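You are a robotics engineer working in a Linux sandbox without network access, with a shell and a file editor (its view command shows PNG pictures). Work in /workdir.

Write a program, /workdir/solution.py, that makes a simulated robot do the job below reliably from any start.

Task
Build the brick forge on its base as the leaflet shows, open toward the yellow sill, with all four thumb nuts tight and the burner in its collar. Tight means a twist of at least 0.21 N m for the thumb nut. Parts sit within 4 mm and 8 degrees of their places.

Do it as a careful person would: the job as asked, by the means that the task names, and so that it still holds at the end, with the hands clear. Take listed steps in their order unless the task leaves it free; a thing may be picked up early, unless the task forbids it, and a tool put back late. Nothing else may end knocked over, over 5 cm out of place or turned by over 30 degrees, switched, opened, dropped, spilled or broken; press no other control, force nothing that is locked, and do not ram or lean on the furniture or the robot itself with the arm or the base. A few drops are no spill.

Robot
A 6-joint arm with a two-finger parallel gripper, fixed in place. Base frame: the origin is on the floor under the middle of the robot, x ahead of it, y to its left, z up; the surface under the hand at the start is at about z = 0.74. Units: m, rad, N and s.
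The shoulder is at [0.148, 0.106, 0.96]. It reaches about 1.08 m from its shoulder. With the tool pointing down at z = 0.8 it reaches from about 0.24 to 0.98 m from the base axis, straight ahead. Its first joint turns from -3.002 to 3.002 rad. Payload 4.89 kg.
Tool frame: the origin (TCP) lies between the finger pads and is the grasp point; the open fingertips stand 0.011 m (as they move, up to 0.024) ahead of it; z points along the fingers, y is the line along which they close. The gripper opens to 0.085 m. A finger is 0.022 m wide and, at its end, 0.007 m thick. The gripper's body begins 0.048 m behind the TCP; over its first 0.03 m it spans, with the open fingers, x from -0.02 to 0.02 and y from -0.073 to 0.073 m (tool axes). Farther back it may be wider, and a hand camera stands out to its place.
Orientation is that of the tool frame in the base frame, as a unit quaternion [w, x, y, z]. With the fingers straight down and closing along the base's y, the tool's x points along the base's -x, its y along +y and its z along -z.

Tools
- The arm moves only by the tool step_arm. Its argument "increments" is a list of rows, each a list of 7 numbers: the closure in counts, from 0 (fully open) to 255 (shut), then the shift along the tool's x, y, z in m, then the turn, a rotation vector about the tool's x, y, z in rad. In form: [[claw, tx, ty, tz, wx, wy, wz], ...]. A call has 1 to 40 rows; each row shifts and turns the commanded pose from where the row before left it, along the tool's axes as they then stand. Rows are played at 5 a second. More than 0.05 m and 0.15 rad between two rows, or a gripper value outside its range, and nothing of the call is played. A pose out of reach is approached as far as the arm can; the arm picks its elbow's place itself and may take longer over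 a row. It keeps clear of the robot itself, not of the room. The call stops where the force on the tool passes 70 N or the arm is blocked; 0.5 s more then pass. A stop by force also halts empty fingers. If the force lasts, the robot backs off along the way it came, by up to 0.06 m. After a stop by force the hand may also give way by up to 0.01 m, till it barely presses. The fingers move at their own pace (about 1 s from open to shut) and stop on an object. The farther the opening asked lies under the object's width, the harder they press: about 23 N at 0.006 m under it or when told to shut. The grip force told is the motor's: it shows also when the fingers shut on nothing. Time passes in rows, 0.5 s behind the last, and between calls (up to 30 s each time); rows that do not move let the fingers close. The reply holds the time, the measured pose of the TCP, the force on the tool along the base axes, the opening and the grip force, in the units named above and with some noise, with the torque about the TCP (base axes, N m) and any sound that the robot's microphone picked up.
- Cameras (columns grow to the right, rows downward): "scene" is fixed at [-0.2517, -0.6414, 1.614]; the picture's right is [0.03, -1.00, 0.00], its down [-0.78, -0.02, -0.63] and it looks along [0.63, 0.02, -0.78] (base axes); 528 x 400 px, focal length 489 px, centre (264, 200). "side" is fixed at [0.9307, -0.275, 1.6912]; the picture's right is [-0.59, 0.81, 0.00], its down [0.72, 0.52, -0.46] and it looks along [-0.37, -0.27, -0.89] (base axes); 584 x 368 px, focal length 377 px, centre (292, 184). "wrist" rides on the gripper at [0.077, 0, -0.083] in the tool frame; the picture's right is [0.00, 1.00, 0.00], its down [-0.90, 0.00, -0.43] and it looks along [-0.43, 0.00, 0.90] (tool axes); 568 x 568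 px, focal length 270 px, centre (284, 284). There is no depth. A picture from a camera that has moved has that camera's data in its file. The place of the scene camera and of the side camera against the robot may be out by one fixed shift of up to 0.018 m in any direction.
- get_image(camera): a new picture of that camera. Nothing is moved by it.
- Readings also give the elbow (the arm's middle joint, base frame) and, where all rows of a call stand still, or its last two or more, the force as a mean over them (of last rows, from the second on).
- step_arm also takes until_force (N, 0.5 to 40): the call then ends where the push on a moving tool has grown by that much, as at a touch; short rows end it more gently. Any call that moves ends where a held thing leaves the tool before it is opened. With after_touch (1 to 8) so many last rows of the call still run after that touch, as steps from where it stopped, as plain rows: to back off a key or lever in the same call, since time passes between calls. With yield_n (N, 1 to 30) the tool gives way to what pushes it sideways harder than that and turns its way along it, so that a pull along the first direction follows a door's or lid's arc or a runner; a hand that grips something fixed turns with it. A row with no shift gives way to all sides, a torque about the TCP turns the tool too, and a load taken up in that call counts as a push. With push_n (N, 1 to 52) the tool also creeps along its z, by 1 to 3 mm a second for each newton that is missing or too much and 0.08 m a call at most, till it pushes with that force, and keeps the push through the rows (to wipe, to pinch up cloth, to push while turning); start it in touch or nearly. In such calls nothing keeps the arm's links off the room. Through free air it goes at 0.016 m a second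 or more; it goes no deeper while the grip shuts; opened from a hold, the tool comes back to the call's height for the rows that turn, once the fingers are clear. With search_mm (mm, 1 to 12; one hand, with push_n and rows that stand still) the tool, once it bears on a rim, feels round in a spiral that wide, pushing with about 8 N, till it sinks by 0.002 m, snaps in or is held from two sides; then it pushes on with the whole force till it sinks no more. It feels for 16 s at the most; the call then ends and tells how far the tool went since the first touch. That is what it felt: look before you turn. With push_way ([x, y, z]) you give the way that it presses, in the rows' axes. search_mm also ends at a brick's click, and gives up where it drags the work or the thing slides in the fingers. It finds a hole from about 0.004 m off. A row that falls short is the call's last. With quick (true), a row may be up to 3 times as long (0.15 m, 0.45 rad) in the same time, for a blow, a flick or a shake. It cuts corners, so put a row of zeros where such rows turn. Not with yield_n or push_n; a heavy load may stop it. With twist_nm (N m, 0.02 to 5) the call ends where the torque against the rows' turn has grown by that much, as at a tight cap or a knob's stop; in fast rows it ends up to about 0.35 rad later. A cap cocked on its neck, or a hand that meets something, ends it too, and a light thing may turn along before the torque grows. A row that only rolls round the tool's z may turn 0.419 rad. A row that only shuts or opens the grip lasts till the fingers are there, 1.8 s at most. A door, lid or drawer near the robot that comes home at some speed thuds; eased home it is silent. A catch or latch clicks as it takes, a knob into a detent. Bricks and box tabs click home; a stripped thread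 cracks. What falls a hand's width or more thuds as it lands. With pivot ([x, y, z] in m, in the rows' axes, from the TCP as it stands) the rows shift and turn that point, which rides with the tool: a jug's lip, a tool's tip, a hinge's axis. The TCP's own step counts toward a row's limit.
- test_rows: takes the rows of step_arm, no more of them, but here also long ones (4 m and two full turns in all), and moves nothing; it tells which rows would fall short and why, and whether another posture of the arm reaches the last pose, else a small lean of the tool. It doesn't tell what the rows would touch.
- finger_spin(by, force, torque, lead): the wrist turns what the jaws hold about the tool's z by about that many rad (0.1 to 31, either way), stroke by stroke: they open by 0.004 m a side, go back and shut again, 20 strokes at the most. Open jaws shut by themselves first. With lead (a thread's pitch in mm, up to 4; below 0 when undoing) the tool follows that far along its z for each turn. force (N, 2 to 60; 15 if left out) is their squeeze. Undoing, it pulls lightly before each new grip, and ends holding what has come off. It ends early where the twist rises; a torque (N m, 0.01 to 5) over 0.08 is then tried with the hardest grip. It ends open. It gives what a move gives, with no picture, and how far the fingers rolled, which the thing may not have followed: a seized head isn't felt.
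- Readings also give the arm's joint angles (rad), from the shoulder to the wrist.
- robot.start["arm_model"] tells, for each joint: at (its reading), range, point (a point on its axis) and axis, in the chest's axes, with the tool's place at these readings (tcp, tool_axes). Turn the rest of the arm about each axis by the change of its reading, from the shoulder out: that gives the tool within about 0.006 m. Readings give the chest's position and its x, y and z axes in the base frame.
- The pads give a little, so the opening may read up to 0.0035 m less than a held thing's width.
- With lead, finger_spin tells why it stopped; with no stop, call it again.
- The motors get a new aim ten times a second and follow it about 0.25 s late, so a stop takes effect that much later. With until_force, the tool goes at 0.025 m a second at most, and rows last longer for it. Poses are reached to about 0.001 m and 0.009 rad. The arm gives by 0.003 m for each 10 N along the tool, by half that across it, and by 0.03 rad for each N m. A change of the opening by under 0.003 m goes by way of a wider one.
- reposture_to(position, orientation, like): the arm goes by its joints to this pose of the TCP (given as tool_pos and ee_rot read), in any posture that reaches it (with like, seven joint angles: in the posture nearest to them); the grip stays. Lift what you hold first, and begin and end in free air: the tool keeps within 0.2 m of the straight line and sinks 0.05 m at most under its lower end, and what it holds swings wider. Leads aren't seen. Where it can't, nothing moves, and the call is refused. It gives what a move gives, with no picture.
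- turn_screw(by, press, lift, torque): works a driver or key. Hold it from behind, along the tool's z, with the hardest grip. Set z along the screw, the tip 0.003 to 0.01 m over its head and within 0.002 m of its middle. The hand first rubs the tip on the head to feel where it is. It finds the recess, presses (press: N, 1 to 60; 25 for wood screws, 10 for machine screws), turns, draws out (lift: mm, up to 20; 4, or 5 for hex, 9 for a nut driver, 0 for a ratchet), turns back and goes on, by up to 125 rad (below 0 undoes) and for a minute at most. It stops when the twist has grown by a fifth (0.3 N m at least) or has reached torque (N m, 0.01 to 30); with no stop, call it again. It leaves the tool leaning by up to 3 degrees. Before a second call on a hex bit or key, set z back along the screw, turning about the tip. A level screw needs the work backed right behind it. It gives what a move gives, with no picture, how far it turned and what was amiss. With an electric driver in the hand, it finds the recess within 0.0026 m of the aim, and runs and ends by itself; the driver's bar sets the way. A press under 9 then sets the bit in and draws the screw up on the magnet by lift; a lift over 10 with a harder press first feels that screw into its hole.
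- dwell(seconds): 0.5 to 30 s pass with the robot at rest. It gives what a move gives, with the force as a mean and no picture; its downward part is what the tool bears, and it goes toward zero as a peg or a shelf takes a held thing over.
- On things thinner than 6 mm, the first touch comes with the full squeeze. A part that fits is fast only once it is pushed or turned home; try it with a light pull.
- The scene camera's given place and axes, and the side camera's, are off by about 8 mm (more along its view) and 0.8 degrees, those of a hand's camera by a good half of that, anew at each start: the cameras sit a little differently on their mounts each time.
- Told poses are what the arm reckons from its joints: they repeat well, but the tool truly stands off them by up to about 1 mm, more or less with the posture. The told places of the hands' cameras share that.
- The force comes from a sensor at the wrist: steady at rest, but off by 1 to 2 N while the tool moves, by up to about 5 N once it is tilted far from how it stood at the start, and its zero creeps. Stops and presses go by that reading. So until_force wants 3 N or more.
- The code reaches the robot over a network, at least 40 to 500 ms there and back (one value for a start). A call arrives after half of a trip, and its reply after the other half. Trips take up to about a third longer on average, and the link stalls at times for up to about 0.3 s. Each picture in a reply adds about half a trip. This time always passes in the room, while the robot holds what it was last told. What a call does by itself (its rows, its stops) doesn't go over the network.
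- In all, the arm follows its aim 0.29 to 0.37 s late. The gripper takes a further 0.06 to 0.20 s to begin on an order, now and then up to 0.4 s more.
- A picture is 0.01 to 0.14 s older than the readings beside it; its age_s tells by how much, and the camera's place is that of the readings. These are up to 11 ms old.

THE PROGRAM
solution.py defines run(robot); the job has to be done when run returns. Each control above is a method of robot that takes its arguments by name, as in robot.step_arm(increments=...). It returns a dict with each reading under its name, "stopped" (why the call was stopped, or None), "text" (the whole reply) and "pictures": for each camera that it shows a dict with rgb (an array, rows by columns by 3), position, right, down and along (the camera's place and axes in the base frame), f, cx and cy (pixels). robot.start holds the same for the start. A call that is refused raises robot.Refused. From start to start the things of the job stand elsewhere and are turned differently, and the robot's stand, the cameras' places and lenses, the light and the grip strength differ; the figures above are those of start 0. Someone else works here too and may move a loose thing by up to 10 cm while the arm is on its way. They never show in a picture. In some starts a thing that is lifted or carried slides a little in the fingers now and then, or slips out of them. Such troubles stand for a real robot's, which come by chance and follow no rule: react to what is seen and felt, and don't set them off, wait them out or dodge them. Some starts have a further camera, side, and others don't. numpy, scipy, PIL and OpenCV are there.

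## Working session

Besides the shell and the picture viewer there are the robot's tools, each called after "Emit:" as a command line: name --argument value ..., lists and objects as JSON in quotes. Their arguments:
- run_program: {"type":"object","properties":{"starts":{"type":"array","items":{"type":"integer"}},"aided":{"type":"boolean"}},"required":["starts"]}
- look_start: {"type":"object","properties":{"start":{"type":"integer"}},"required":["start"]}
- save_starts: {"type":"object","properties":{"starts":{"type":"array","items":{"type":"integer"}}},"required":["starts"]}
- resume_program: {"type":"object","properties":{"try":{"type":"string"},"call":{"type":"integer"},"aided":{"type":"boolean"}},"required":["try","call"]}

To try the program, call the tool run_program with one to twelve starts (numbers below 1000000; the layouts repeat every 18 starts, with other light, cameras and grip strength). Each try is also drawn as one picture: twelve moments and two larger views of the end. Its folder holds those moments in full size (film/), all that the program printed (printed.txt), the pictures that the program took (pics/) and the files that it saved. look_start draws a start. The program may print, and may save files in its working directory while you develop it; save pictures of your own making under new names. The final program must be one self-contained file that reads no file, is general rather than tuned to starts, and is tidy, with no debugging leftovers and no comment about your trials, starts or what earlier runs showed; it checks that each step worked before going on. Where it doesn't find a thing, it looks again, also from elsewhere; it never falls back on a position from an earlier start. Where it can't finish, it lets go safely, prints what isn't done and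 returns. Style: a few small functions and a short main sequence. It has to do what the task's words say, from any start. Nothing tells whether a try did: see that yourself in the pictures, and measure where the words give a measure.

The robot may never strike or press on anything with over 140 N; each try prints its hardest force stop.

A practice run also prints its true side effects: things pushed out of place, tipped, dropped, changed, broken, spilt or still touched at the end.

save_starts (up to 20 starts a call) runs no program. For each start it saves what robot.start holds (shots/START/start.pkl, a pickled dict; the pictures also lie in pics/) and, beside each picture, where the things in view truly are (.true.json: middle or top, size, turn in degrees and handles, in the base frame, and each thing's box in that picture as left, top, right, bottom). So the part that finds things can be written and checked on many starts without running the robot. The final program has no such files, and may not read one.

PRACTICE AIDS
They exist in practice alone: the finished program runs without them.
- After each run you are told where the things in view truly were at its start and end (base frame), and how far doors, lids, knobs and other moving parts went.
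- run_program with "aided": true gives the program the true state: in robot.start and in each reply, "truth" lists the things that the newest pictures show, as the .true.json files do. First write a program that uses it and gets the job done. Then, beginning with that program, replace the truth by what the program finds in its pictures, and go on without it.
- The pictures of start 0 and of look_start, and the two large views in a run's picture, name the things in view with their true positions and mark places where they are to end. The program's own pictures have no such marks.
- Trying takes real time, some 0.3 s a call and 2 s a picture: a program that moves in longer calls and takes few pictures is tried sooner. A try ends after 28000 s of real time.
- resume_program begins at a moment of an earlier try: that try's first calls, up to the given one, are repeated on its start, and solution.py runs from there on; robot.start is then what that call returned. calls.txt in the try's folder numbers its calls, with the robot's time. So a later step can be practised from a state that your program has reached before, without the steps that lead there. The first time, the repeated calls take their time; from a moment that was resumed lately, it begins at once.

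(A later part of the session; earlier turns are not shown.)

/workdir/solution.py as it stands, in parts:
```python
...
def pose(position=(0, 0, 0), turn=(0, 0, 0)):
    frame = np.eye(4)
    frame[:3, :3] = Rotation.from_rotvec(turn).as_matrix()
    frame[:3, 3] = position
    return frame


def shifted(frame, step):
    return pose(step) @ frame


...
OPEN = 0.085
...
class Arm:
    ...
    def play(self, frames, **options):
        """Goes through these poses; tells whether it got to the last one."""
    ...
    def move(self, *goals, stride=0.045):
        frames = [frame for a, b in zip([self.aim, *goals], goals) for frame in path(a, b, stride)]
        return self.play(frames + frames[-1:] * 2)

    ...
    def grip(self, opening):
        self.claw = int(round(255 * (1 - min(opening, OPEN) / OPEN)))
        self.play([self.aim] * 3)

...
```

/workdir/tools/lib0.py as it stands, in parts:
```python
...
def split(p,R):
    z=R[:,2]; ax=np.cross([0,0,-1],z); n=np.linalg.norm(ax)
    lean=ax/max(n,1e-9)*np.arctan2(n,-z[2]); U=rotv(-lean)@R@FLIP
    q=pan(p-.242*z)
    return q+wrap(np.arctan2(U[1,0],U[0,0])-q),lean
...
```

```bash
cd /workdir; cat src/c_arm.py src/d_find.py src/e_plan.py
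```

```text
# ---------------------------------------------------------------- the arm

SHOULDER = np.array([0.06, 0, 0.96])
DOWN = pose(turn=np.pi * Y)
OPEN = 0.085


def upright(position, yaw, tilt=0.0):
    """A pose of the tool that points down; a negative tilt leans the camera's side down."""
    return pose(position, yaw * Z) @ DOWN @ pose(turn=tilt * Y)


def wrist(position, way):
    """For a tool that points this way: the wrist's three joints, and the tool's pose at no roll."""
    hub = position - 0.242 * way
    out = hub - SHOULDER
    side = heading(bearing(out) + np.arccos(min(1, 0.134 / np.hypot(*out[:2]))))
    ahead = unit(np.cross(way, side))
    frame = pose(position)
    frame[:3, :3] = np.column_stack([-ahead, np.cross(ahead, way), way])
    return np.array([hub, hub - 0.1 * ahead, hub - 0.1 * ahead - 0.134 * side]), frame


def roll_of(tool):
    return turn_of(inv(wrist(tool[:3, 3], tool[:3, 2])[1]) @ tool)[2]


def reachable(tool):
    joints, level = wrist(tool[:3, 3], tool[:3, 2])
    return (0.2 < np.linalg.norm(joints[2] - SHOULDER) < 0.808 and abs(roll_of(tool)) < 2.9
            and level[:3, 1] @ (joints[1] - joints[2]) > 0.06)


def path(start, end, stride=0.045):
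    """Poses a row apart on the straight way, on which the wrist rolls within its range."""
    rolls = roll_of(start), roll_of(end)
    for count in itertools.count(int(apart(start, end) / stride) + 1):
        frames = [start]
        for share in np.arange(1, count + 1) / count:
            mixed = start + share * (end - start)
            frames.append(wrist(mixed[:3, 3], unit(mixed[:3, 2]))[1] @ pose(turn=np.interp(share, (0, 1), rolls) * Z))
            if np.linalg.norm(turn_of(inv(frames[-2]) @ frames[-1])) > 0.14:
                break
        else:
            return frames[1:]


class Arm:
    def __init__(self, robot):
        self.robot, self.reading, self.camera, self.claw = robot, robot.start, Camera(), 0
        self.aim = self.tool

    @property
    def tool(self):
        frame = pose(self.reading["tool_pos"])
        frame[:3, :3] = Rotation.from_quat(np.roll(self.reading["ee_rot"], -1)).as_matrix()
        return frame

    @property
    def opening(self):
        return self.reading["width"]

    def play(self, frames, **options):
        """Goes through these poses; tells whether it got to the last one."""
        steps = [inv(a) @ b for a, b in zip([self.aim, *frames], frames)]
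        rows = [[self.claw, *step[:3, 3].tolist(), *turn_of(step).tolist()] for step in steps]
        for first in range(0, len(rows), 40):
            self.reading = self.robot.step_arm(increments=rows[first:first + 40], **options)
            if self.reading["stopped"]:
                break
        miss = frames[-1][:3, 3] - self.tool[:3, 3]
        arrived = not self.reading["stopped"] and np.linalg.norm(miss) < 0.008
        # The joints stick a little, so that one reading tells the commanded pose only in part.
        trust = 0.3 if apart(self.aim, frames[-1]) > 0.003 else 0
        self.aim = shifted(self.tool, (1 - trust) * miss) if arrived else self.tool
        return arrived

    def move(self, *goals, stride=0.045):
        frames = [frame for a, b in zip([self.aim, *goals], goals) for frame in path(a, b, stride)]
        return self.play(frames + frames[-1:] * 2)

    def feel(self, goal, force, stride=0.004, **options):
        """A slow move that ends at a touch; tells whether the way was free."""
        return self.play(path(self.aim, goal, stride), until_force=force, **options)

    def grip(self, opening):
        self.claw = int(round(255 * (1 - min(opening, OPEN) / OPEN)))
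        self.play([self.aim] * 3)

    def look(self):
        picture = self.robot.get_image(camera="wrist")["pictures"]["wrist"]
        return View(picture, self.tool, self.opening, self.camera)


# ---------------------------------------------------------------- finding

LOOSE = [0.01] * 3 + [0.25] * 3
FLAT = [0.01, 0.01, 0.002, 0.001, 0.001, 0.1]
CONVINCING = 0.4


def rectangles(view, kinds, height, cell=0.003):
    """Where the picture shows the level top face of one of these kinds: (score, kind, frame)."""
    middle = view.on_plane(view.centre[None] * (1, 0.75), height)[0]
    count = int(min(0.42, 1.1 * (view.eye[2] - height)) / cell)
    span = np.arange(-count, count + 1) * cell
    points = middle + grid(span, span, [0])
    free = view.shows(points).reshape(len(span), -1)
    tint = view.tint(view.project(points).reshape(len(span), -1, 2))
    alike = {kind: (np.exp(-((tint[..., :2] - TINTS[kind][:2]) ** 2).sum(2) / 0.012) * free).astype("f4") for kind in kinds}
    for degrees in range(0, 180, 5):
        spin = cv2.getRotationMatrix2D((count, count), -degrees, 1)
        turned = cv2.warpAffine(tint * np.array([2, 2, 1], "f4"), spin, free.shape, borderMode=cv2.BORDER_REPLICATE)
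        slopes = np.gradient(turned, axis=(0, 1))
        for kind in kinds:
            rows, columns = np.rint(MODELS[kind][0][0].half[:2] / cell).astype(int).tolist()
            ends = np.linalg.norm(cv2.blur(slopes[0], (2 * columns - 3, 1)), axis=2)
            sides = np.linalg.norm(cv2.blur(slopes[1], (1, rows)), axis=2)
            ends, sides = cv2.dilate(ends, np.ones((3, 1))), cv2.dilate(sides, np.ones((1, 3)))
            rim = [np.roll(ends, s * rows, 0) for s in (-1, 1)]
            rim += [np.roll(sides, (s * rows // 2, t * columns), (0, 1)) for s in (-1, 1) for t in (-1, 1)]
            score = 6 / sum(0.16 / edge.clip(1e-4, 0.16) for edge in rim)
            score *= cv2.blur(cv2.warpAffine(alike[kind], spin, free.shape), (2 * columns - 3, 2 * rows - 3))
            for i, j in np.argwhere((score > 0.35) & (score == cv2.dilate(score, np.ones((11, 11))))):
                yield score[i, j], kind, pose(middle, np.radians(degrees) * Z) @ pose((span[i], span[j], 0))


def patches(view, kind, height):
    """Where the picture shows a patch of a nut's yellow or the burner's blue: (score, kind, frame)."""
    sign, size, limits = (1, 0.008, (0.14, 0.25, 0.38)) if kind == "nut" else (-1, 0.016, (0.22, 0.33))
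    colour = sign * (view.logs[..., 1] - view.camera.wood[1])
    for limit in limits:
        labels, _ = ndimage.label(ndimage.binary_fill_holes(ndimage.binary_opening(colour > limit, iterations=2)))
        for index in ndimage.value_indices(labels, ignore_value=0).values():
            points = view.on_plane(np.column_stack(index[::-1]), height)
            middle = points.mean(0)
            spreads, axes = np.linalg.eigh(np.cov(points.T))
            misfit = np.hypot(np.sqrt(spreads[2]) / size - 1, np.sqrt(abs(spreads[1])) / 0.0075 - 1)
            if misfit < 0.7 and view.shows(middle[None])[0]:
                yield (1 - misfit) * (0.7 + 0.8 * limit), kind, pose(middle, bearing(axes[:, 2]) * Z)


def guesses(view, kinds, level):
    """Hints of things that rest at about this level, each with the ways in which it may lie there."""
    for group, height in ((BRICKS, 0.036), (["roof"], 0.038), (["base"], 0.024)):
        for score, kind, frame in rectangles(view, group, level + height) if set(group) & set(kinds) else ():
            middle, half, _ = MODELS[kind][0][0]
            turns = [0 * Z] + [np.pi * Z] * (kind in ("short", "base")) + [np.pi / 2 * X] * (kind in BRICKS)
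            yield score, kind, [frame @ pose(-half[2] * Z, turn) @ pose(-middle) for turn in turns]
    for score, kind, frame in patches(view, "nut", level + 0.017) if "nut" in kinds else ():
        yield score, kind, nut_poses(frame[:3, 3] - 0.005 * Z)
    for score, kind, frame in patches(view, "burner", level + 0.088) if "burner" in kinds else ():
        yield score, kind, [shifted(frame, -0.022 * Z)]
    for score, kind, frame in patches(view, "burner", level + 0.02) if "burner" in kinds else ():
        yield score, kind, [frame @ pose(turn=side * np.pi / 2 * Y) @ pose(-0.02 * Z) for side in (-1, 1)]


def nut_poses(middle):
    leans = [0 * X, np.pi * X] + [lean * heading(turn) for lean in (0.8, np.pi / 2) for turn in np.arange(6) * np.pi / 3]
    return [pose(middle, lean) for lean in leans]


def recognise(kind, frames, views, others):
    """The best fit from these starting poses; its support also tells of its colour and holes."""
    things = [fit(Thing(kind, frame), views, FLAT if kind == "base" else LOOSE, others) for frame in frames]
    for thing in things:
        thing.support *= likeness(thing, views, others)
    return max(things, key=lambda thing: thing.support)


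def discover(missing, views, known, level=BENCH):
    """Those of the missing things (a list of kinds) that the pictures show beside the known ones."""
    missing, found, tried, doubtful = list(missing), [], [], []

    def wanted(thing):
        return thing.kind in missing and not any(thing.clashes(other) for other in known + found)

    def accept(thing):
        if thing.support > CONVINCING and wanted(thing):
            found.append(thing)
            missing.remove(thing.kind)

    hints = [hint for view in views for hint in guesses(view, missing, level)]
    for _, kind, frames in sorted(hints, key=lambda hint: -hint[0]):
        guess = Thing(kind, shifted(frames[0], 0.006 * Z))
        if not any(kind == old.kind and apart(guess.frame, old.frame) < 0.007 for old in tried) and wanted(guess):
            tried.append(guess)
            near = [other for other in known + found if apart(other.frame, guess.frame) < 0.25]
            thing = recognise(kind, frames, [view for view in views if view.shows(guess.points(0.02)).any()], near)
            accept(thing) if thing.support > 0.72 else doubtful.append(thing)
    for thing in sorted(doubtful, key=lambda thing: -thing.support):
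        accept(thing)
    return found

# ---------------------------------------------------------------- planning

CELL, CELLS = 0.002, 800
WIDTHS = {"roof": 0.032, "nut": 0.030, "burner": 0.032, **dict.fromkeys(BRICKS, 0.036)}
Grip = namedtuple("Grip", "cost frame")
Plan = namedtuple("Plan", "cost grip opening goal release")


class Relief:
    """The heights of all that stands on the bench, as maps with ever wider margins."""

    def __init__(self, middle, ground, things):
        self.corner, self.heights = middle[:2] - CELL * CELLS / 2, ground.copy()
        for thing in things:
            points = thing.points(0.0015)
            np.maximum.at(self.heights, self.cells(points), points[:, 2].astype("f4"))
        discs = [cv2.getStructuringElement(cv2.MORPH_ELLIPSE, (size, size)) for size in (3, 5, 9)]
        self.maps = [cv2.dilate(self.heights, disc) + 0.002 for disc in discs]

    def cells(self, points):
        return tuple(((points[:, :2] - self.corner) / CELL).astype(int).clip(0, CELLS - 1).T)

    def cramp(self, points):
        """How tight it is for these points: nothing with ample room, infinite if they would touch."""
        cells = self.cells(points)
        return next((cost for heights, cost in zip(self.maps, (np.inf, 6, 2)) if (heights[cells] > points[:, 2]).any()), 0)

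    def room(self, tool, width):
        """The cost and the opening of the best way to stand here round a thing of this width."""
        if not reachable(tool):
            return np.inf, 0
        return min((cost + self.cramp(carry(tool, hand_points(width + spare))), width + spare)
                   for cost, spare in ((0, 0.016), (2, 0.010), (5, 0.006)))


@functools.cache
def hand_points(opening):
    solids = hand_solids(opening)
    body = [solid._replace(half=solid.half + 0.002) for solid in solids[6:]]
    return np.vstack([skin(solids[:6] + body, 0.005), skin([drum(50, (-300, -200))], 0.02)])


@functools.cache
def grips(kind):
    """The ways to hold a thing, as poses of the tool in the thing's frame, the best first."""
    turns, leans = np.radians(np.arange(0, 360, 15)), (0, 10, -10, 20, -20, 30, -30, 40, 50)
    if kind in BRICKS:
        turns = (0, np.pi)
        spots = [(abs(x) / 6 + z / 3, x, z) for x in (0, 7, -7, 15, -15, 25, -25) for z in (2, 7, 11)]
    else:
        spots = {"roof": [(0, 0, 26), (2, 0, 32)], "nut": [(0, 0, 6), (3, 0, 9)], "burner": [(0, 0, 35)]}[kind]
    pad, body = fingertip(WIDTHS[kind]) - 0.010, skin(MODELS[kind][0], 0.004)
    out = []
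    for (cost, x, z), lean in itertools.product(spots, leans):
        for turn in turns:
            frame = upright((x / 1000, 0, z / 1000), turn, np.radians(lean)) @ pose(-pad * Z)
            if not inside(hand_solids(WIDTHS[kind] + 0.012), carry(inv(frame), body), 0.003):
                out.append(Grip(cost + abs(lean) / 5, frame))
    return sorted(out, key=lambda grip: grip.cost)


def above(tool, height):
    """The tool drawn back from a thing: upward, but square to the line along which it closes."""
    return shifted(tool, height * unit(Z - tool[2, 1] * tool[:3, 1]))


def plan(thing, goals, relief, ways, bound=np.inf):
    """The best of these grips with which the thing can be both taken and set down at a goal."""
    best, width = None, WIDTHS[thing.kind]
    for grip in ways:
        if grip.cost >= bound:
            break
        tool = thing.frame @ grip.frame
        cost, opening = relief.room(tool, width) if reachable(above(tool, 0.04)) else (np.inf, 0)
        cost += grip.cost + 0.2 * abs(roll_of(tool)) + 3 * abs(tool[2, 1])
        for goal in goals:
            tool = goal @ grip.frame
            if cost < bound and reachable(shifted(tool, max(0.02, ROD_TOP + 0.03 - goal[2, 3]) * Z)):
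                more, release = relief.room(tool, width)
                more += 0.2 * abs(roll_of(tool))
                if cost + more < bound:
                    bound = cost + more
                    best = Plan(bound, grip, opening, goal, release)
    return best
```

```bash
cd /workdir; cat tools/expbase.py tools/exp1.py tools/exp2.py tools/off.py tools/t3.py tools/t6.py tools/show.sh; ls runs/013_start5 | head -50; ls shots shots/0 shots/0/pics; cat start0/pics/000_wrist.json
```

```text
import pickle
from PIL import Image
np.set_printoptions(precision=4,suppress=True,linewidth=170)
KIND={'forge base':'base','forge roof':'roof','gas burner':'burner','thumb nut':'nut'}
def true_thing(t):
    k=KIND.get(t['name'],t['name'].split()[0]); F=pose(t['centre'],np.radians(t['yaw']+180*(k=='short'))*Z)
    if k=='base': F=F@pose((0,.01,-.052))
    if k=='roof': F=F@pose((0,0,-.015))
    return Thing(k,F)
def draw(view,things,name,others=()):
    im=cv2.resize(view.rgb,None,fx=1.5,fy=1.5,interpolation=cv2.INTER_CUBIC)
    for t in things:
        p,_=edges(t.kind,carry(inv(t.frame),view.eye)); p=carry(t.frame,p); p=p[view.shows(p,[*things,*others])]
        if len(p):
            for u,v in (view.project(p)+.5)*1.5-.5: cv2.circle(im,(int(u*16),int(v*16)),10,(0,255,255),-1,cv2.LINE_AA,4)
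    Image.fromarray(im).save(name+'.png')
def slots():
    out=[]
    for level in range(3):
        z=.016+.032*level
        if level==1: out+=[("medium",(-.082,0,z),(90,270)),("medium",(.082,0,z),(90,270)),("plain",(0,.052,z),(0,180))]
        else: out+=[("long",(0,.052,z),(0,180)),("short",(-.082,-.0185,z),(270,)),("short",(.082,-.0185,z),(270,))]
    out+=[("roof",(0,0,.107),(0,180))]+[("nut",(x/1000,y/1000,.126),range(0,360,45)) for x,y in RODS]+[("burner",(0,0,.165),range(0,360,30))]
    return out
def say(arm,tag):
    r=arm.reading; print('  ',tag,r['tool_pos'],'F',r['wrist_force'],'T',r['torque'],'w',r['width'],r['gripper_force'],bool(r['stopped']), [l for l in r['text'].split('\n') if 'sound' in l.lower() or 'heard' in l.lower()])
def at(T,z):
    T=T.copy(); T[2,3]=max(z,T[2,3]); return T
def travel(arm,T,z=.97):
    ok=arm.move(at(arm.aim,z),at(T,z),T)
    if not ok: print('travel failed',arm.reading['text'])
def dv(a,b):
    return np.round((a[:3,3]-b[:3,3])*1000,1),np.round(np.degrees(turn_of(a@inv(b))),1)

import pickle
from PIL import Image
np.set_printoptions(precision=4,suppress=True,linewidth=170)
KIND={'forge base':'base','forge roof':'roof','gas burner':'burner','thumb nut':'nut'}
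def true_thing(t):
    k=KIND.get(t['name'],t['name'].split()[0]); F=pose(t['centre'],np.radians(t['yaw']+180*(k=='short'))*Z)
    if k=='base': F=F@pose((0,.01,-.052))
    if k=='roof': F=F@pose((0,0,-.015))
    return Thing(k,F)
def draw(view,things,name,others=()):
    im=cv2.resize(view.rgb,None,fx=1.5,fy=1.5,interpolation=cv2.INTER_CUBIC)
    for t in things:
        p,_=edges(t.kind,carry(inv(t.frame),view.eye)); p=carry(t.frame,p); p=p[view.shows(p,[*things,*others])]
        if len(p):
            for u,v in (view.project(p)+.5)*1.5-.5: cv2.circle(im,(int(u*16),int(v*16)),10,(0,255,255),-1,cv2.LINE_AA,4)
    Image.fromarray(im).save(name+'.png')
def slots():
    out=[]
    for level in range(3):
        z=.016+.032*level
        if level==1: out+=[("medium",(-.082,0,z),(90,270)),("medium",(.082,0,z),(90,270)),("plain",(0,.052,z),(0,180))]
        else: out+=[("long",(0,.052,z),(0,180)),("short",(-.082,-.0185,z),(270,)),("short",(.082,-.0185,z),(270,))]
    out+=[("roof",(0,0,.107),(0,180))]+[("nut",(x/1000,y/1000,.126),range(0,360,45)) for x,y in RODS]+[("burner",(0,0,.165),range(0,360,30))]
    return out
def say(arm,tag):
    r=arm.reading; print('  ',tag,r['tool_pos'],'F',r['wrist_force'],'T',r['torque'],'w',r['width'],r['gripper_force'],bool(r['stopped']), [l for l in r['text'].split('\n') if 'sound' in l.lower() or 'heard' in l.lower()])
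def at(T,z):
    T=T.copy(); T[2,3]=max(z,T[2,3]); return T
def travel(arm,T,z=.97):
    ok=arm.move(at(arm.aim,z),at(T,z),T)
    if not ok: print('travel failed',arm.reading['text'])
def dv(a,b):
    return np.round((a[:3,3]-b[:3,3])*1000,1),np.round(np.degrees(turn_of(a@inv(b))),1)
def run(robot):
    arm=Arm(robot); T=[true_thing(t) for t in robot.start['truth']]
    T=[t for i,t in enumerate(T) if all(apart(t.frame,o.frame)>.003 for o in T[:i])]
    base=[t for t in T if t.kind=='base'][0]; loose=[t for t in T if t is not base]; print([t.kind for t in T])
    c=base.frame[:3,3]; h=0 if c[1]>-.3 else -np.pi/4; V=[]
    for yaw,tilt,u,v,dz in [(0,0,0,-.1,.4),(0,0,-.33,-.1,.31),(0,0,.33,-.1,.31),(1.3,-.35,.04,-.06,.27),(1.3,0,-.02,.03,.21),(-1.3,.35,.13,.03,.21),(0,0,0,.03,.21)]:
        arm.move(upright(c+v*heading(h)+u*heading(h-np.pi/2)+dz*Z,h+yaw,tilt)); V.append(arm.look())
    arm.mount=calibrate(V); print(arm.mount[:3,3],turn_of(arm.mount))
    for v in V: v.frame=v.told@arm.mount
    base=fit(base,V,[.01]*3+[.003,.003,.1]); loose=[fit(t,V,[.01]*3+[.2]*3) for t in loose]; built=[]
    for n,(kind,p,yaws) in enumerate(slots()):
        goals=[base.frame@pose(p,np.radians(y)*Z) for y in yaws]
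        forge=[Thing(k,base.frame@f) for k,f in built]
        opts=[(plan(t,goals,Relief(c,np.full((CELLS,CELLS),BENCH,'f4'),[base]+forge+[o for o in loose if o is not t]),grips(kind)),t) for t in loose if t.kind==kind]
        pl,t=min([o for o in opts if o[0]],key=lambda o:o[0].cost); loose.remove(t); rel=inv(base.frame)@pl.goal
        print(n,kind,pl.cost,pl.opening,pl.release)
        arm.claw=0
        for up in (.10,.045):
            (travel(arm,above(t.frame@pl.grip.frame,up),.95) if up>.05 else arm.move(above(t.frame@pl.grip.frame,up))); v=arm.look()
            f=fit(t,[v],[.005,.005,.001,.01,.01,.05],loose+[base]); print('  pick fit',dv(f.frame,t.frame),round(f.support,2)); t=f
        draw(v,[t],f'p{n}')
        arm.grip(pl.opening); arm.move(above(t.frame@pl.grip.frame,.04)); arm.feel(t.frame@pl.grip.frame,5); say(arm,'down')
        arm.grip(0); say(arm,'shut'); hold=inv(pl.grip.frame)
        lift=max(.02,ROD_TOP+.008-(pl.goal[2,3]+skin(t.solids,.01)[:,2].min())) if kind!='burner' else .055
        if kind=='plain': lift=.05
        travel(arm,shifted(pl.goal,lift*Z)@inv(hold),.96 if kind!='burner' else 1.04); say(arm,'hover')
        for k in range(2):
            v=arm.look(); forge=[Thing(k_,base.frame@f) for k_,f in built]
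            held=fit(Thing(kind,arm.tool@hold),[v],[.004,.001,.004,.004,.1,.004] if kind in BRICKS else [.002,.002,.003,.02,.02,.1],reaches=(14,10,7,4,3,3))
            b=fit(base,[v],[.003,.003,.001,.002,.002,.03],[held]+forge)
            print('  held',dv(inv(arm.tool)@held.frame,hold),round(held.support,2),'base',dv(b.frame,base.frame),round(b.support,2))
            if k==0: draw(v,[held,b],f'h{n}',forge)
            if k==1: print('   true',[(t['centre'],t['yaw'],t['tilt']) for t in robot.get_image(camera='wrist')['truth'] if np.linalg.norm(t['centre']-held.frame[:3,3])<.02],held.frame[:3,3])
            hold=inv(arm.tool)@held.frame; base=b; goal=base.frame@rel
            if kind=='nut': hold=pose(hold[:3,3])@pose(turn=turn_of(inv(pl.grip.frame)))
            arm.move(shifted(goal,lift*Z)@inv(hold))
        if kind=='nut':
            arm.feel(shifted(goal,.004*Z)@inv(hold),4,.002); say(arm,'on rod'); print(arm.tool@hold[:,3]); draw(arm.look(),[],f'n{n}')
            for k in range(3):
                arm.reading=robot.finger_spin(by=31,torque=.3,lead=1.25); say(arm,'spin'); print('SPIN',arm.reading['text'].split('chest axes')[1].split('\n')[1:]); arm.aim=arm.tool; arm.claw=int(255*(1-arm.opening/OPEN)); draw(arm.look(),[],f'n{n}_{k}')
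                if k>=1: break
        else:
            for k in range(4):
                ok=arm.feel(shifted(arm.aim,(goal[2,3]+.005-(arm.aim@hold)[2,3])*Z) if k else shifted(goal,.005*Z)@inv(hold),6); say(arm,f'in {ok} {dv(arm.tool@hold,goal)[0]}')
                if ok: break
            ok=arm.feel(shifted(arm.aim,-.009*Z),4,.0015); say(arm,f'seat {ok}'); print('  ',dv(arm.tool@hold,goal))
            arm.grip(pl.release); say(arm,'open')
        arm.move(at(shifted(arm.aim,.04*Z),.95)); v=arm.look()
        b=fit(base,[v],[.003,.003,.001,.002,.002,.03],[Thing(kind,goal)]+forge); f=fit(Thing(kind,goal),[v],[.003]*3+[.03]*3,forge+[b]); print('  after: base',dv(b.frame,base.frame),round(b.support,2),'part',dv(f.frame,goal),round(f.support,2)); base=b
        built.append((kind,rel))
    arm.move(shifted(arm.tool,.1*Z))
def run(robot):
    arm=Arm(robot); arm.claw=255; T0=arm.tool
    def F(n=4):
        arm.play([arm.aim]*n); r=arm.reading; return np.array(r.get('mean force',r['wrist_force']))
    def scan(z):
        arm.move(shifted(T0,-z*Z),stride=.003); C=arm.aim.copy(); f0=F(); print('depth',z,dv(arm.tool,T0)[0],f0)
        for name,d in (('X',X),('Y',Y)):
            out=[]
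            for s in (1,2,2.6,0,-1,-2,-2.6,0):
                arm.play([shifted(C,s*.001*d)]*2); f=F()-f0; out.append(f'{((arm.tool-T0)[:3,3]@d*1000):.1f}:{f@d:.1f}')
            print(name,' '.join(out))
        arm.move(C)
    scan(.020)
    for dx,dy in [(0,0),(1,0),(-1,0),(0,1),(0,-1)]:
        P=shifted(T0,np.array([dx,dy,0])*.001)
        arm.move(shifted(P,-.020*Z)); ok=arm.feel(shifted(P,-.036*Z),3,.001); print(dx,dy,ok,dv(arm.tool,T0)[0],[(t['centre'],t['tilt']) for t in robot.get_image(camera='wrist')['truth'] if t['centre'][2]>.87])
        if ok: good=P
    T0=good; arm.move(shifted(T0,-.020*Z)); scan(.045)
import sys,os,pickle,time; sys.path.insert(0,'/workdir/tools')
import glob
src=''.join(open(f).read() for f in sorted(glob.glob('/workdir/src/[a-z]_*.py')))
exec(compile(src,'/workdir/v/forge.py','exec')); open('/workdir/v/forge.py','w').write(src)
from truth import truth
from mont import mont
np.set_printoptions(precision=4,suppress=True,linewidth=170)
NAMES=['first']+['sur%d'%i for i in range(6)]+['cal%d'%i for i in range(4)]
def mkview(f,cam):
    r=pickle.load(open(f,'rb')); p,q,w=r['pose']; T=pose(p); T[:3,:3]=Rotation.from_quat([*q[1:],q[0]]).as_matrix()
    return View(r['pictures']['wrist'],T,w,cam)
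def views_of(s):
    cam=Camera(); V=[mkview(f'/workdir/runs/{"006" if s<9 else "007"}_start{s}/{n}.pkl',cam) for n in NAMES]
    f=f'/workdir/v/cam{s}.pkl'
    if not os.path.exists(f): calibrate(cam,V); pickle.dump((cam.mount,cam.wood),open(f,'wb'))
    cam.mount,cam.wood=pickle.load(open(f,'rb')); return V
KIND={'forge base':'base','forge roof':'roof','gas burner':'burner','thumb nut':'nut'}
def true_thing(t):
    k=KIND.get(t['name'],t['name'].split()[0]); F=pose(t['centre'],np.radians(t['yaw']+180*(k=='short'))*Z)
    if k=='base': F=F@pose((0,.01,-.052))
    if k=='roof': F=F@pose((0,0,-.015))
    th=Thing(k,F); th.tilt=t['tilt']; return th
def true_things(s): return [true_thing(t) for t in truth(s)]
def draw(view,things,scale=2,others=()):
    im=cv2.resize(np.clip(view.rgb*(125/np.median(view.rgb[:300,:,0])),0,255).astype('uint8'),None,fx=scale,fy=scale,interpolation=cv2.INTER_CUBIC)
    for t in things:
        p,_=edges(t.kind,carry(inv(t.frame),view.eye)); p=carry(t.frame,p); p=p[view.shows(p,[t,*others])]
        for u,v in (view.project(p)+.5)*scale-.5: cv2.circle(im,(int(u*16),int(v*16)),12,(0,255,255),-1,cv2.LINE_AA,4)
    return im
from off import *
def slots():
    out=[]
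    for level in range(3):
        z=.016+.032*level
        if level==1: out+=[("medium",(-.082,0,z),(90,270)),("medium",(.082,0,z),(90,270)),("plain",(0,.052,z),(0,180))]
        else: out+=[("long",(0,.052,z),(0,180)),("short",(-.082,-.0185,z),(270,)),("short",(.082,-.0185,z),(270,))]
    out+=[("roof",(0,0,.107),(0,180))]+[("nut",(x/1000,y/1000,.126),range(0,360,45)) for x,y in RODS]+[("burner",(0,0,.165),range(0,360,30))]
    return out
for s in map(int,sys.argv[1:]):
    T=true_things(s); b=T[0]; loose=T[1:]; built=[b]; t0=time.time(); out=[]
    for kind,p,yaws in slots():
        goals=[b.frame@pose(p,np.radians(y)*Z) for y in yaws]
        best=None
        for t in loose:
            if t.kind!=kind: continue
            R=Relief(b.frame[:3,3],np.full((CELLS,CELLS),BENCH,'f4'),built+[o for o in loose if o is not t])
            pl=plan(t,goals,R,grips(kind))
            if best is None or (pl and (best[0] is None or pl.cost<best[0].cost)): best=pl,t
        if best is None: out.append(kind+' none'); continue
        pl,t=best; loose.remove(t); built.append(Thing(kind,goals[0]))
        out.append(f'{kind[:3]} '+(f'{pl.cost:.0f}/{np.degrees(np.arccos(-pl.grip.frame[2,2])):.0f}' if pl else 'XXX'))
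    print(s,round(time.time()-t0),', '.join(out))
from off import *
ALL=['base','roof','burner','plain']+['long','medium']*2+['short','nut']*4
for s in map(int,sys.argv[1:]):
    V=views_of(s)[:7]; T=true_things(s); t0=time.time(); F=discover(ALL,V,[]); t1=time.time(); X_=discover(list(set(ALL)),V,F); F+=X_; out=[]; lo={}
    for t in T:
        m=[f for f in F if f.kind==t.kind and apart(f.frame,t.frame)<.008]
        if not m: out.append(f'MISS {t.kind} {t.frame[:3,3]} {t.tilt}'); continue
        f=m[0]; F.remove(f); tilt=np.degrees(np.arccos(f.frame[2,2].clip(-1,1))); dy=np.degrees(wrap(bearing(f.frame[:3,0])-bearing(t.frame[:3,0])))
        if t.kind not in('short','base'): dy=(dy+90)%180-90
        if t.kind in('nut','burner'): dy=0
        lo[t.kind]=min(lo.get(t.kind,1),f.support)
        if abs(tilt-t.tilt)>12 or abs(dy)>4 or apart(f.frame,t.frame)>.004: out.append(f'{t.kind} tilt {tilt:.0f}/{t.tilt} dy {dy:.0f} d{apart(f.frame,t.frame)*1000:.0f}')
    print(s,round(t1-t0),' '.join(f'{k[:3]}{v:.2f}' for k,v in lo.items()),out,[f'{f.kind} {np.round(f.frame[:3,3],2)} {f.support:.2f}' for f in F],flush=True)
#!/bin/bash
cut -c1-${2:-230} $1/printed.txt | sed -e 's/array(//g; s/)//g; s/  */ /g; s/\[ /[/g; s/ ,/,/g; s/ \]/]/g; s/\[\]$//' | grep -v -e '^chest' -e '^elbow' -e '^joint' -e '^ee_rot'
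calls.txt
film
film.png
h0.png
h1.png
h10.png
h11.png
h12.png
h13.png
h14.png
h2.png
h3.png
h4.png
h5.png
h6.png
h7.png
h8.png
h9.png
n10.png
n10_0.png
n10_1.png
n11.png
n11_0.png
n11_1.png
n12.png
n12_0.png
n12_1.png
n13.png
n13_0.png
n13_1.png
p0.png
p1.png
p10.png
p11.png
p12.png
p13.png
p14.png
p2.png
p3.png
p4.png
p5.png
p6.png
p7.png
p8.png
p9.png
pics
printed.txt
solution.py
shots:
0
1
10
11
12
13
14
15
16
17
2
3
4
5
6
7
8
9

shots/0:
pics
start.pkl

shots/0/pics:
000_scene.json
000_scene.png
000_scene.true.json
000_side.json
000_side.png
000_side.true.json
000_wrist.json
000_wrist.png
000_wrist.true.json
{"position": [0.5049, -0.2588, 1.1632], "right": [0.0002, 1.0, 0.0], "down": [0.9019, -0.0002, 0.4319], "along": [0.4319, -0.0, -0.9019], "f": 270.5, "cx": 284.0, "cy": 284.0, "age_s": 0.029}
```

View /workdir/start0/pics/000_scene.png

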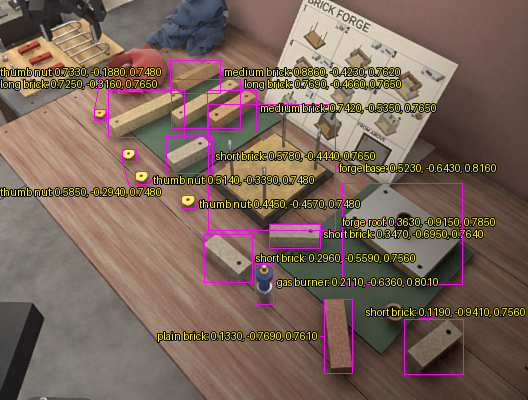

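```bash
cd /workdir; tail -40 runs/013_start5/calls.txt; tail -30 runs/013_start5/printed.txt | cut -c1-400
```

```text
277 872.0 s step_arm
278 873.4 s step_arm
279 876.2 s step_arm
280 878.2 s step_arm
281 883.4 s step_arm
282 883.6 s get_image
283 885.5 s step_arm
284 885.7 s get_image
285 886.0 s get_image
286 887.7 s step_arm
287 890.1 s step_arm
288 890.2 s get_image
289 956.7 s finger_spin
290 956.9 s get_image
291 1020.5 s finger_spin
292 1020.7 s get_image
293 1022.4 s step_arm
294 1022.6 s get_image
295 1029.0 s step_arm
296 1029.2 s get_image
297 1030.9 s step_arm
298 1031.1 s get_image
299 1033.5 s step_arm
300 1034.8 s step_arm
301 1037.8 s step_arm
302 1039.8 s step_arm
303 1043.8 s step_arm
304 1043.9 s get_image
305 1045.8 s step_arm
306 1046.0 s get_image
307 1046.3 s get_image
308 1047.8 s step_arm
309 1051.0 s step_arm
310 1052.3 s step_arm
311 1053.9 s step_arm
312 1056.3 s step_arm
313 1058.0 s step_arm
314 1059.4 s step_arm
315 1059.6 s get_image
316 1061.6 s step_arm
  pick fit (array([ 1.4, -0.6, -1.5]), array([ 0., -0., -0.])) 0.73
   down [0.925, -0.2443, 0.765] F [-0.1, 0.1, 1.0] T [0.03, -0.01, 0.0] w 0.0464 0.0 False []
   shut [0.925, -0.2444, 0.7654] F [0.0, 0.0, 1.3] T [0.04, 0.01, -0.01] w 0.0304 33.9 False []
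   hover [0.3828, -0.5094, 0.9295] F [0.0, 0.8, 0.6] T [-0.06, 0.01, -0.02] w 0.0304 33.3 False []
  held (array([-0.5, -0.3,  0.3]), array([-0.5, -2.1,  0.1])) 0.96 base (array([-1. , -0.1, -0.6]), array([-0.1,  0. ,  0. ])) 0.71
  held (array([-0.1,  0. ,  0.2]), array([-0.5, -2.1,  0.1])) 0.94 base (array([-0.1,  0.1,  0.1]), array([-0.1, -0. , -0. ])) 0.7
   true [([0.383, -0.509, 0.912], 89.0, 5)] [ 0.3841 -0.511   0.9108]
   on rod [0.3822, -0.5087, 0.9173] F [-0.4, 0.7, 0.7] T [-0.04, -0.05, 0.0] w 0.0304 33.8 True []
[ 0.3834 -0.5114  0.8987  1.    ]
   spin [0.38, -0.5062, 0.9213] F [0.0, 0.3, 0.6] T [0.01, 0.01, -0.02] w 0.0456 0.1 False []
SPIN ['fingers rolled: 18.5', 'strokes: 7']
   spin [0.3813, -0.5057, 0.923] F [-0.7, 0.6, 0.6] T [-0.03, -0.1, -0.02] w 0.0445 0.0 False []
SPIN ['fingers rolled: 15.708', 'strokes: 6']
  after: base (array([0., 0., 0.]), array([ 0.,  0., -0.])) 0.0 part (array([ 4.9, -2.3, -0.9]), array([1.1, 1.3, 0. ])) 0.49
14 burner 0.0615736983734501 0.048 0.048
  pick fit (array([ 0.4, -0.3, -1.1]), array([ 0.1, -0.1, -0. ])) 0.72
  pick fit (array([-0.1, -0.3, -0.4]), array([ 0. , -0.2, -0. ])) 0.71
   down [0.2615, -0.7301, 0.8589] F [-0.1, 0.2, 0.7] T [0.0, 0.0, 0.01] w 0.0481 0.1 False []
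   shut [0.2615, -0.7301, 0.859] F [0.0, 0.4, 1.1] T [-0.03, 0.03, 0.01] w 0.0315 33.6 False []
   hover [0.4771, -0.489, 1.032] F [-0.3, 1.0, -0.7] T [-0.11, -0.02, 0.0] w 0.0315 33.7 False []
  held (array([-0.1, -0.3,  0.2]), array([ 0.3,  0.6, -0. ])) 0.68 base (array([0.3, 0.2, 0.6]), array([0. , 0. , 0.1])) 0.97
  held (array([ 0.2, -0.4,  0.2]), array([ 0.,  0., -0.])) 0.67 base (array([-0.5, -0.1,  0.4]), array([ 0.,  0., -0.])) 0.99
   true [([0.477, -0.489, 0.984], 165.0, 1)] [ 0.4769 -0.4896  0.9849]
   in False [-0.4  0.5 16.8] [0.4773, -0.4891, 0.9951] F [-0.1, 0.4, -1.3] T [0.0, 0.07, 0.0] w 0.0315 33.9 True []
   in False [-0.7  1.1 14.9] [0.477, -0.4885, 0.9932] F [-0.2, 0.7, -1.6] T [0.02, 0.08, 0.0] w 0.0315 33.8 True []
   in True [-0.6  0.8  5.3] [0.4772, -0.4887, 0.9836] F [0.2, 0.6, -0.5] T [0.05, 0.08, 0.0] w 0.0315 34.0 False []
   seat False [0.4773, -0.489, 0.9765] F [0.1, -0.1, -0.5] T [0.0, 0.01, -0.01] w 0.0315 33.8 True []
   (array([-0.5,  0.5, -1.8]), array([-0.1, -0.1, -0. ]))
   open [0.4773, -0.489, 0.9767] F [-0.4, 0.3, 0.9] T [-0.02, -0.04, -0.02] w 0.0481 0.1 False []
  after: base (array([ 0.4, -0.2,  0.2]), array([ 0., -0., -0.])) 0.99 part (array([ 0.6, -0.7, -2.3]), array([-1.7, -0.7, -0. ])) 0.74
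```

```bash
cd /workdir; grep -n finger_spin runs/013_start5/calls.txt; sed -n 205,235p runs/013_start5/calls.txt; tools/show.sh runs/013_start5 | sed -n '/^10 nut/,/^13 nut/p'
```

```text
223:223 469.6 s finger_spin
225:225 534.5 s finger_spin
245:245 630.4 s finger_spin
247:247 694.9 s finger_spin
267:267 792.4 s finger_spin
269:269 857.3 s finger_spin
289:289 956.7 s finger_spin
291:291 1020.5 s finger_spin
205 375.9 s step_arm
206 376.1 s get_image
207 381.3 s step_arm
208 381.5 s get_image
209 383.2 s step_arm
210 383.4 s get_image
211 385.8 s step_arm
212 387.2 s step_arm
213 390.0 s step_arm
214 391.8 s step_arm
215 395.9 s step_arm
216 396.1 s get_image
217 398.0 s step_arm
218 398.2 s get_image
219 398.6 s get_image
220 400.0 s step_arm
221 402.8 s step_arm
222 403.0 s get_image
223 469.6 s finger_spin
224 469.8 s get_image
225 534.5 s finger_spin
226 534.7 s get_image
227 536.5 s step_arm
228 536.7 s get_image
229 544.4 s step_arm
230 544.6 s get_image
231 546.3 s step_arm
232 546.5 s get_image
233 548.9 s step_arm
234 550.3 s step_arm
235 553.1 s step_arm
10 nut 0.04105166188435003 0.046 0.046
 pick fit ([0.3, -0.1, -0.9], [0., 0.1, -0.] 0.5
 pick fit ([0.8, -0.3, -1.5], [0.1, 0.1, -0.] 0.67
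 down [0.8446, -0.1983, 0.7647] F [0.5, 0.2, 1.1] T [0.0, 0.06, 0.03] w 0.0464 0.2 False 
 shut [0.8447, -0.1983, 0.7652] F [0.1, 0.3, 0.5] T [0.04, -0.06, 0.02] w 0.0304 33.8 False 
 hover [0.5733, -0.4696, 0.9308] F [0.4, -0.4, 0.2] T [0.09, 0.03, 0.02] w 0.0304 33.6 False 
 held ([-1.2, -0.4, 1.1], [-0.2, 0.4, 0.1] 0.77 base ([0.5, -0.3, 0.2], [0.1, -0., -0.] 0.84
 held ([-0.2, -0.3, 0.1], [-0., 0.3, 0.] 0.8 base ([-0.6, 0.1, -0.1], [-0., 0., 0.] 0.88
 true [([0.573, -0.467, 0.914], -91.0, 2] [0.5733 -0.4699 0.9117]
 on rod [0.5733, -0.4682, 0.9178] F [0.4, 0.3, 0.6] T [-0.03, 0.03, 0.03] w 0.0304 33.5 True 
[0.5734 -0.4698 0.8982 1.]
 spin [0.5739, -0.4696, 0.9144] F [0.2, -0.6, 0.6] T [0.12, 0.02, 0.02] w 0.0456 0.0 False 
SPIN ['fingers rolled: 18.151', 'strokes: 7']
 spin [0.5732, -0.4697, 0.9114] F [-0.1, 0.3, -0.2] T [-0.02, -0.02, 0.0] w 0.0452 0.0 False 
SPIN ['fingers rolled: 15.708', 'strokes: 6']
 after: base ([1.3, 0.3, -0.3], [0., 0., 0.2] 0.71 part ([-1.5, 1.6, -2.2], [-0.4, -1.2, -0.] 0.84
11 nut 0.1805338978228968 0.046 0.046
 pick fit ([-0., -0.7, -0.9], [0.1, 0.1, -0.] 0.6
 pick fit ([0.5, -0.3, -1.], [0., 0., -0.] 0.7
 down [0.6593, -0.4113, 0.774] F [0.4, 0.0, 0.4] T [0.05, 0.04, 0.01] w 0.0464 0.0 False 
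 shut [0.6593, -0.4113, 0.7741] F [0.7, 0.3, 0.5] T [0.0, 0.07, 0.01] w 0.0293 34.0 False 
 hover [0.4577, -0.5845, 0.9288] F [0.0, 0.2, -0.5] T [0.0, -0.02, 0.01] w 0.0293 33.5 False 
 held ([-1.4, -0., 0.1], [-0.5, -0.6, 0.] 0.76 base ([-0.9, -0.2, 0.], [-0., -0., 0.1] 0.54
 held ([0.3, -0., 0.5], [-0.5, -0.6, 0.] 0.8 base ([0.1, 0.1, -0.1], [-0., -0., -0.] 0.55
 true [([0.455, -0.582, 0.912], 45.0, 4] [0.4564 -0.5844 0.9097]
 on rod [0.456, -0.5835, 0.9175] F [0.4, -0.1, 0.7] T [0.05, 0.04, 0.01] w 0.0293 33.6 True 
[0.4565 -0.5846 0.8985 1.]
 spin [0.4571, -0.5851, 0.9144] F [0.2, 0.0, 0.2] T [0.03, 0.03, 0.01] w 0.0448 0.0 False 
SPIN ['fingers rolled: 18.5', 'strokes: 7']
 spin [0.4568, -0.585, 0.9126] F [-0.5, 0.0, 0.2] T [0.03, -0.08, 0.02] w 0.0448 0.1 False 
SPIN ['fingers rolled: 15.708', 'strokes: 6']
 after: base ([-0.2, 0.1, 0.1], [-0., 0., -0.] 0.76 part ([-1.6, 2., -2.2], [-0.7, -0.6, 0.] 0.74
12 nut 0.2350268969319469 0.046 0.046
 pick fit ([0.9, -1.7, -0.9], [-0., 0.1, -0.] 0.61
 pick fit ([0.8, -0.1, -1.5], [0.2, 0., -0.] 0.54
 down [0.4973, -0.2697, 0.7642] F [-0.1, 0.4, 0.8] T [-0.02, -0.01, 0.01] w 0.0456 0.0 False 
 shut [0.4977, -0.2696, 0.7646] F [0.5, 0.9, 1.8] T [0.02, -0.02, -0.01] w 0.0304 33.8 False 
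 hover [0.5004, -0.3959, 0.9289] F [0.3, 0.0, -0.2] T [0.03, 0.06, -0.02] w 0.0304 33.6 False 
 held ([-1.6, -0.2, 0.9], [-0.5, 1.8, -0.] 0.77 base ([0.7, 0.2, -0.3], [-0., -0.1, 0.1] 0.75
 held ([-0.5, -0.6, 0.4], [-0.5, 1.5, -0.] 0.78 base ([-0.2, -0.4, -0.], [-0., -0.1, -0.] 0.73
 true [([0.499, -0.393, 0.913], -45.0, 2] [0.5005 -0.3955 0.9099]
 on rod [0.4996, -0.3935, 0.9173] F [0.0, 0.1, 1.0] T [0.0, -0.01, 0.01] w 0.0304 33.7 True 
[0.5005 -0.3954 0.8976 1.]
 spin [0.5008, -0.396, 0.915] F [0.2, 0.0, 0.6] T [0.03, 0.03, 0.01] w 0.0452 0.1 False 
SPIN ['fingers rolled: 18.5', 'strokes: 7']
 spin [0.5009, -0.3958, 0.9128] F [-0.5, 0.3, 0.7] T [-0.03, -0.08, 0.01] w 0.0452 0.1 False 
SPIN ['fingers rolled: 15.708', 'strokes: 6']
 after: base ([0.4, -0., 1.3], [-0., 0., -0.1] 0.81 part ([-2.2, 1.5, -3.1], [-0.6, -1.1, -0.] 0.81
13 nut 2.169490024637802 0.046 0.046
```

```bash
cd /workdir; cat > tools/exp4.py <<'EOF'
def tail(r):
    return [l for l in r['text'].split('\n') if not l.startswith(('joint','elbow','chest','ee_rot','Where','truth'))][:16]
def run(robot):
    arm=Arm(robot); print(tail(robot.start))
    for k in range(3):
        arm.reading=robot.finger_spin(by=31,torque=.3,lead=1.25); print(k,tail(arm.reading)); print([k for k in arm.reading])
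        r=robot.get_image(camera='wrist'); print([t for t in r.get('truth',[]) if 'nut' in t['name'] and t['centre'][2]>.85])
        Image.fromarray(r['pictures']['wrist']['rgb']).save(f'n{k}.png')
        if k==1: break
    arm.aim=arm.tool; arm.claw=int(255*(1-arm.opening/OPEN))
    arm.grip(0); print(tail(arm.reading))
    for k in range(3):
        arm.play([arm.aim@pose(turn=.03*(i+1)*Z) for i in range(2)]+[arm.aim@pose(turn=.06*Z)]*3); print('turn',k,tail(arm.reading))
    arm.grip(.045); arm.move(shifted(arm.tool,.05*Z))
EOF
cat src/[a-z]_*.py tools/expbase.py tools/exp4.py > solution.py
```

```text
(no output)
```

Emit:
resume_program --try "013_start5" --call 225 --aided true

```text
start 5: the program ran to its end; ended at 618 s after 10 calls; force stops 0; side effects: none; picture: runs/015_start5/film.png
truly, at the start (base frame, m): forge base middle [0.472, -0.484, 0.816], turned -136.0 degrees; long brick middle [0.769, -0.325, 0.765], turned -45.0 degrees; short brick middle [0.316, -0.364, 0.756], turned 50.0 degrees; short brick middle [0.156, -0.549, 0.756], turned -112.0 degrees; medium brick middle [0.686, -0.489, 0.764], turned -133.0 degrees; medium brick middle [0.742, -0.394, 0.765], turned -44.0 degrees; plain brick middle [0.083, -0.786, 0.756], turned -41.0 degrees; long brick middle [0.576, -0.203, 0.763], turned 144.0 degrees; short brick middle [0.576, -0.324, 0.765], turned -44.0 degrees; short brick middle [0.441, -0.246, 0.756], turned -142.0 degrees; forge roof middle [0.363, -0.774, 0.785], turned -135.0 degrees; gas burner middle [0.261, -0.729, 0.81], turned 150.0 degrees; thumb nut middle [0.658, -0.41, 0.757], turned 86.0 degrees; thumb nut middle [0.924, -0.245, 0.748], turned 135.0 degrees; thumb nut middle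 [0.496, -0.269, 0.748], turned -42.0 degrees; thumb nut middle [0.843, -0.197, 0.748], turned -58.0 degrees
truly, at the end (base frame, m): forge base middle [0.472, -0.483, 0.816], turned -135.0 degrees; long brick middle [0.515, -0.527, 0.844], turned -135.0 degrees; short brick middle [0.408, -0.535, 0.844], turned -46.0 degrees; short brick middle [0.407, -0.535, 0.78], turned -45.0 degrees; medium brick middle [0.538, -0.432, 0.812], turned -45.0 degrees; medium brick middle [0.42, -0.548, 0.812], turned -45.0 degrees; plain brick middle [0.515, -0.525, 0.812], turned -136.0 degrees; long brick middle [0.516, -0.528, 0.78], turned 45.0 degrees; short brick middle [0.524, -0.419, 0.78], turned -45.0 degrees; short brick middle [0.524, -0.419, 0.844], turned -45.0 degrees; forge roof middle [0.479, -0.491, 0.886], turned -135.0 degrees; gas burner middle [0.261, -0.729, 0.81], turned 150.0 degrees; thumb nut middle [0.658, -0.41, 0.757], turned 86.0 degrees; thumb nut middle [0.924, -0.245, 0.748], turned 135.0 degrees; thumb nut middle [0.496, -0.269, 0.748], turned -42.0 degrees; thumb nut middle [0.574, -0.47, 0.89], turned -85.0 degrees
['time: 534.5', 'tool_pos: [0.5733, -0.4696, 0.9113]', 'wrist_force: [-0.1, 0.3, -0.2]', 'mean force: [0.16, 0.08, -0.22]', 'torque: [-0.02, -0.02, 0.0]', 'width: 0.0452', 'gripper_force: 0.0', 'fingers rolled: 15.708', 'strokes: 6']
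0 ['time: 593.5', 'tool_pos: [0.5739, -0.4703, 0.9102]', 'wrist_force: [0.5, 0.5, 0.3]', 'mean force: [0.34, 0.45, 0.14]', 'torque: [-0.03, 0.06, 0.0]', 'width: 0.0456', 'gripper_force: 0.0', 'fingers rolled: 9.826', 'strokes: 6', 'stopped: the twist at the wrist rose to the torque asked for']
['stopped', 'text', 'time', 'tool_pos', 'ee_rot', 'wrist_force', 'mean force', 'torque', 'width', 'gripper_force', 'joint angles', 'elbow', 'chest position', 'chest axes', 'fingers rolled', 'strokes', 'truth', 'pictures']
[{'name': 'thumb nut', 'centre': [0.574, -0.47, 0.89], 'size': [0.03, 0.03, 0.016], 'yaw': -83.0, 'tilt': 0, 'foot_top_z': [0.882, 0.898]}]
1 ['time: 606.3', 'tool_pos: [0.5739, -0.4703, 0.91]', 'wrist_force: [0.1, -0.1, -0.5]', 'mean force: [0.11, 0.29, -0.33]', 'torque: [0.04, 0.01, 0.0]', 'width: 0.0448', 'gripper_force: 0.1', 'fingers rolled: 0.017', 'strokes: 2', 'stopped: the twist at the wrist rose to the torque asked for']
['stopped', 'text', 'time', 'tool_pos', 'ee_rot', 'wrist_force', 'mean force', 'torque', 'width', 'gripper_force', 'joint angles', 'elbow', 'chest position', 'chest axes', 'fingers rolled', 'strokes', 'truth', 'pictures']
[{'name': 'thumb nut', 'centre': [0.574, -0.47, 0.89], 'size': [0.03, 0.03, 0.016], 'yaw': -84.0, 'tilt': 0, 'foot_top_z': [0.882, 0.898]}]
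['time: 608.9', 'tool_pos: [0.5739, -0.4703, 0.9101]', 'wrist_force: [1.1, 0.3, -0.2]', 'mean force: [0.06, 0.15, -0.19]', 'torque: [-0.19, 0.11, 0.07]', 'width: 0.0293', 'gripper_force: 33.9']
turn 0 ['time: 610.7', 'tool_pos: [0.5738, -0.4702, 0.9101]', 'wrist_force: [-1.9, 1.3, 1.0]', 'mean force: [-0.74, 0.15, 0.02]', 'torque: [0.0, -0.08, 0.32]', 'width: 0.0296', 'gripper_force: 33.8']
turn 1 ['time: 612.5', 'tool_pos: [0.5738, -0.4702, 0.91]', 'wrist_force: [0.4, -0.6, 0.1]', 'mean force: [-0.35, 0.43, 0.21]', 'torque: [-0.03, 0.21, 0.31]', 'width: 0.03', 'gripper_force: 34.0']
turn 2 ['time: 614.3', 'tool_pos: [0.5737, -0.4702, 0.91]', 'wrist_force: [-0.3, 0.2, -0.1]', 'mean force: [-0.32, 0.3, 0.28]', 'torque: [-0.02, 0.0, 0.33]', 'width: 0.03', 'gripper_force: 34.0']
```

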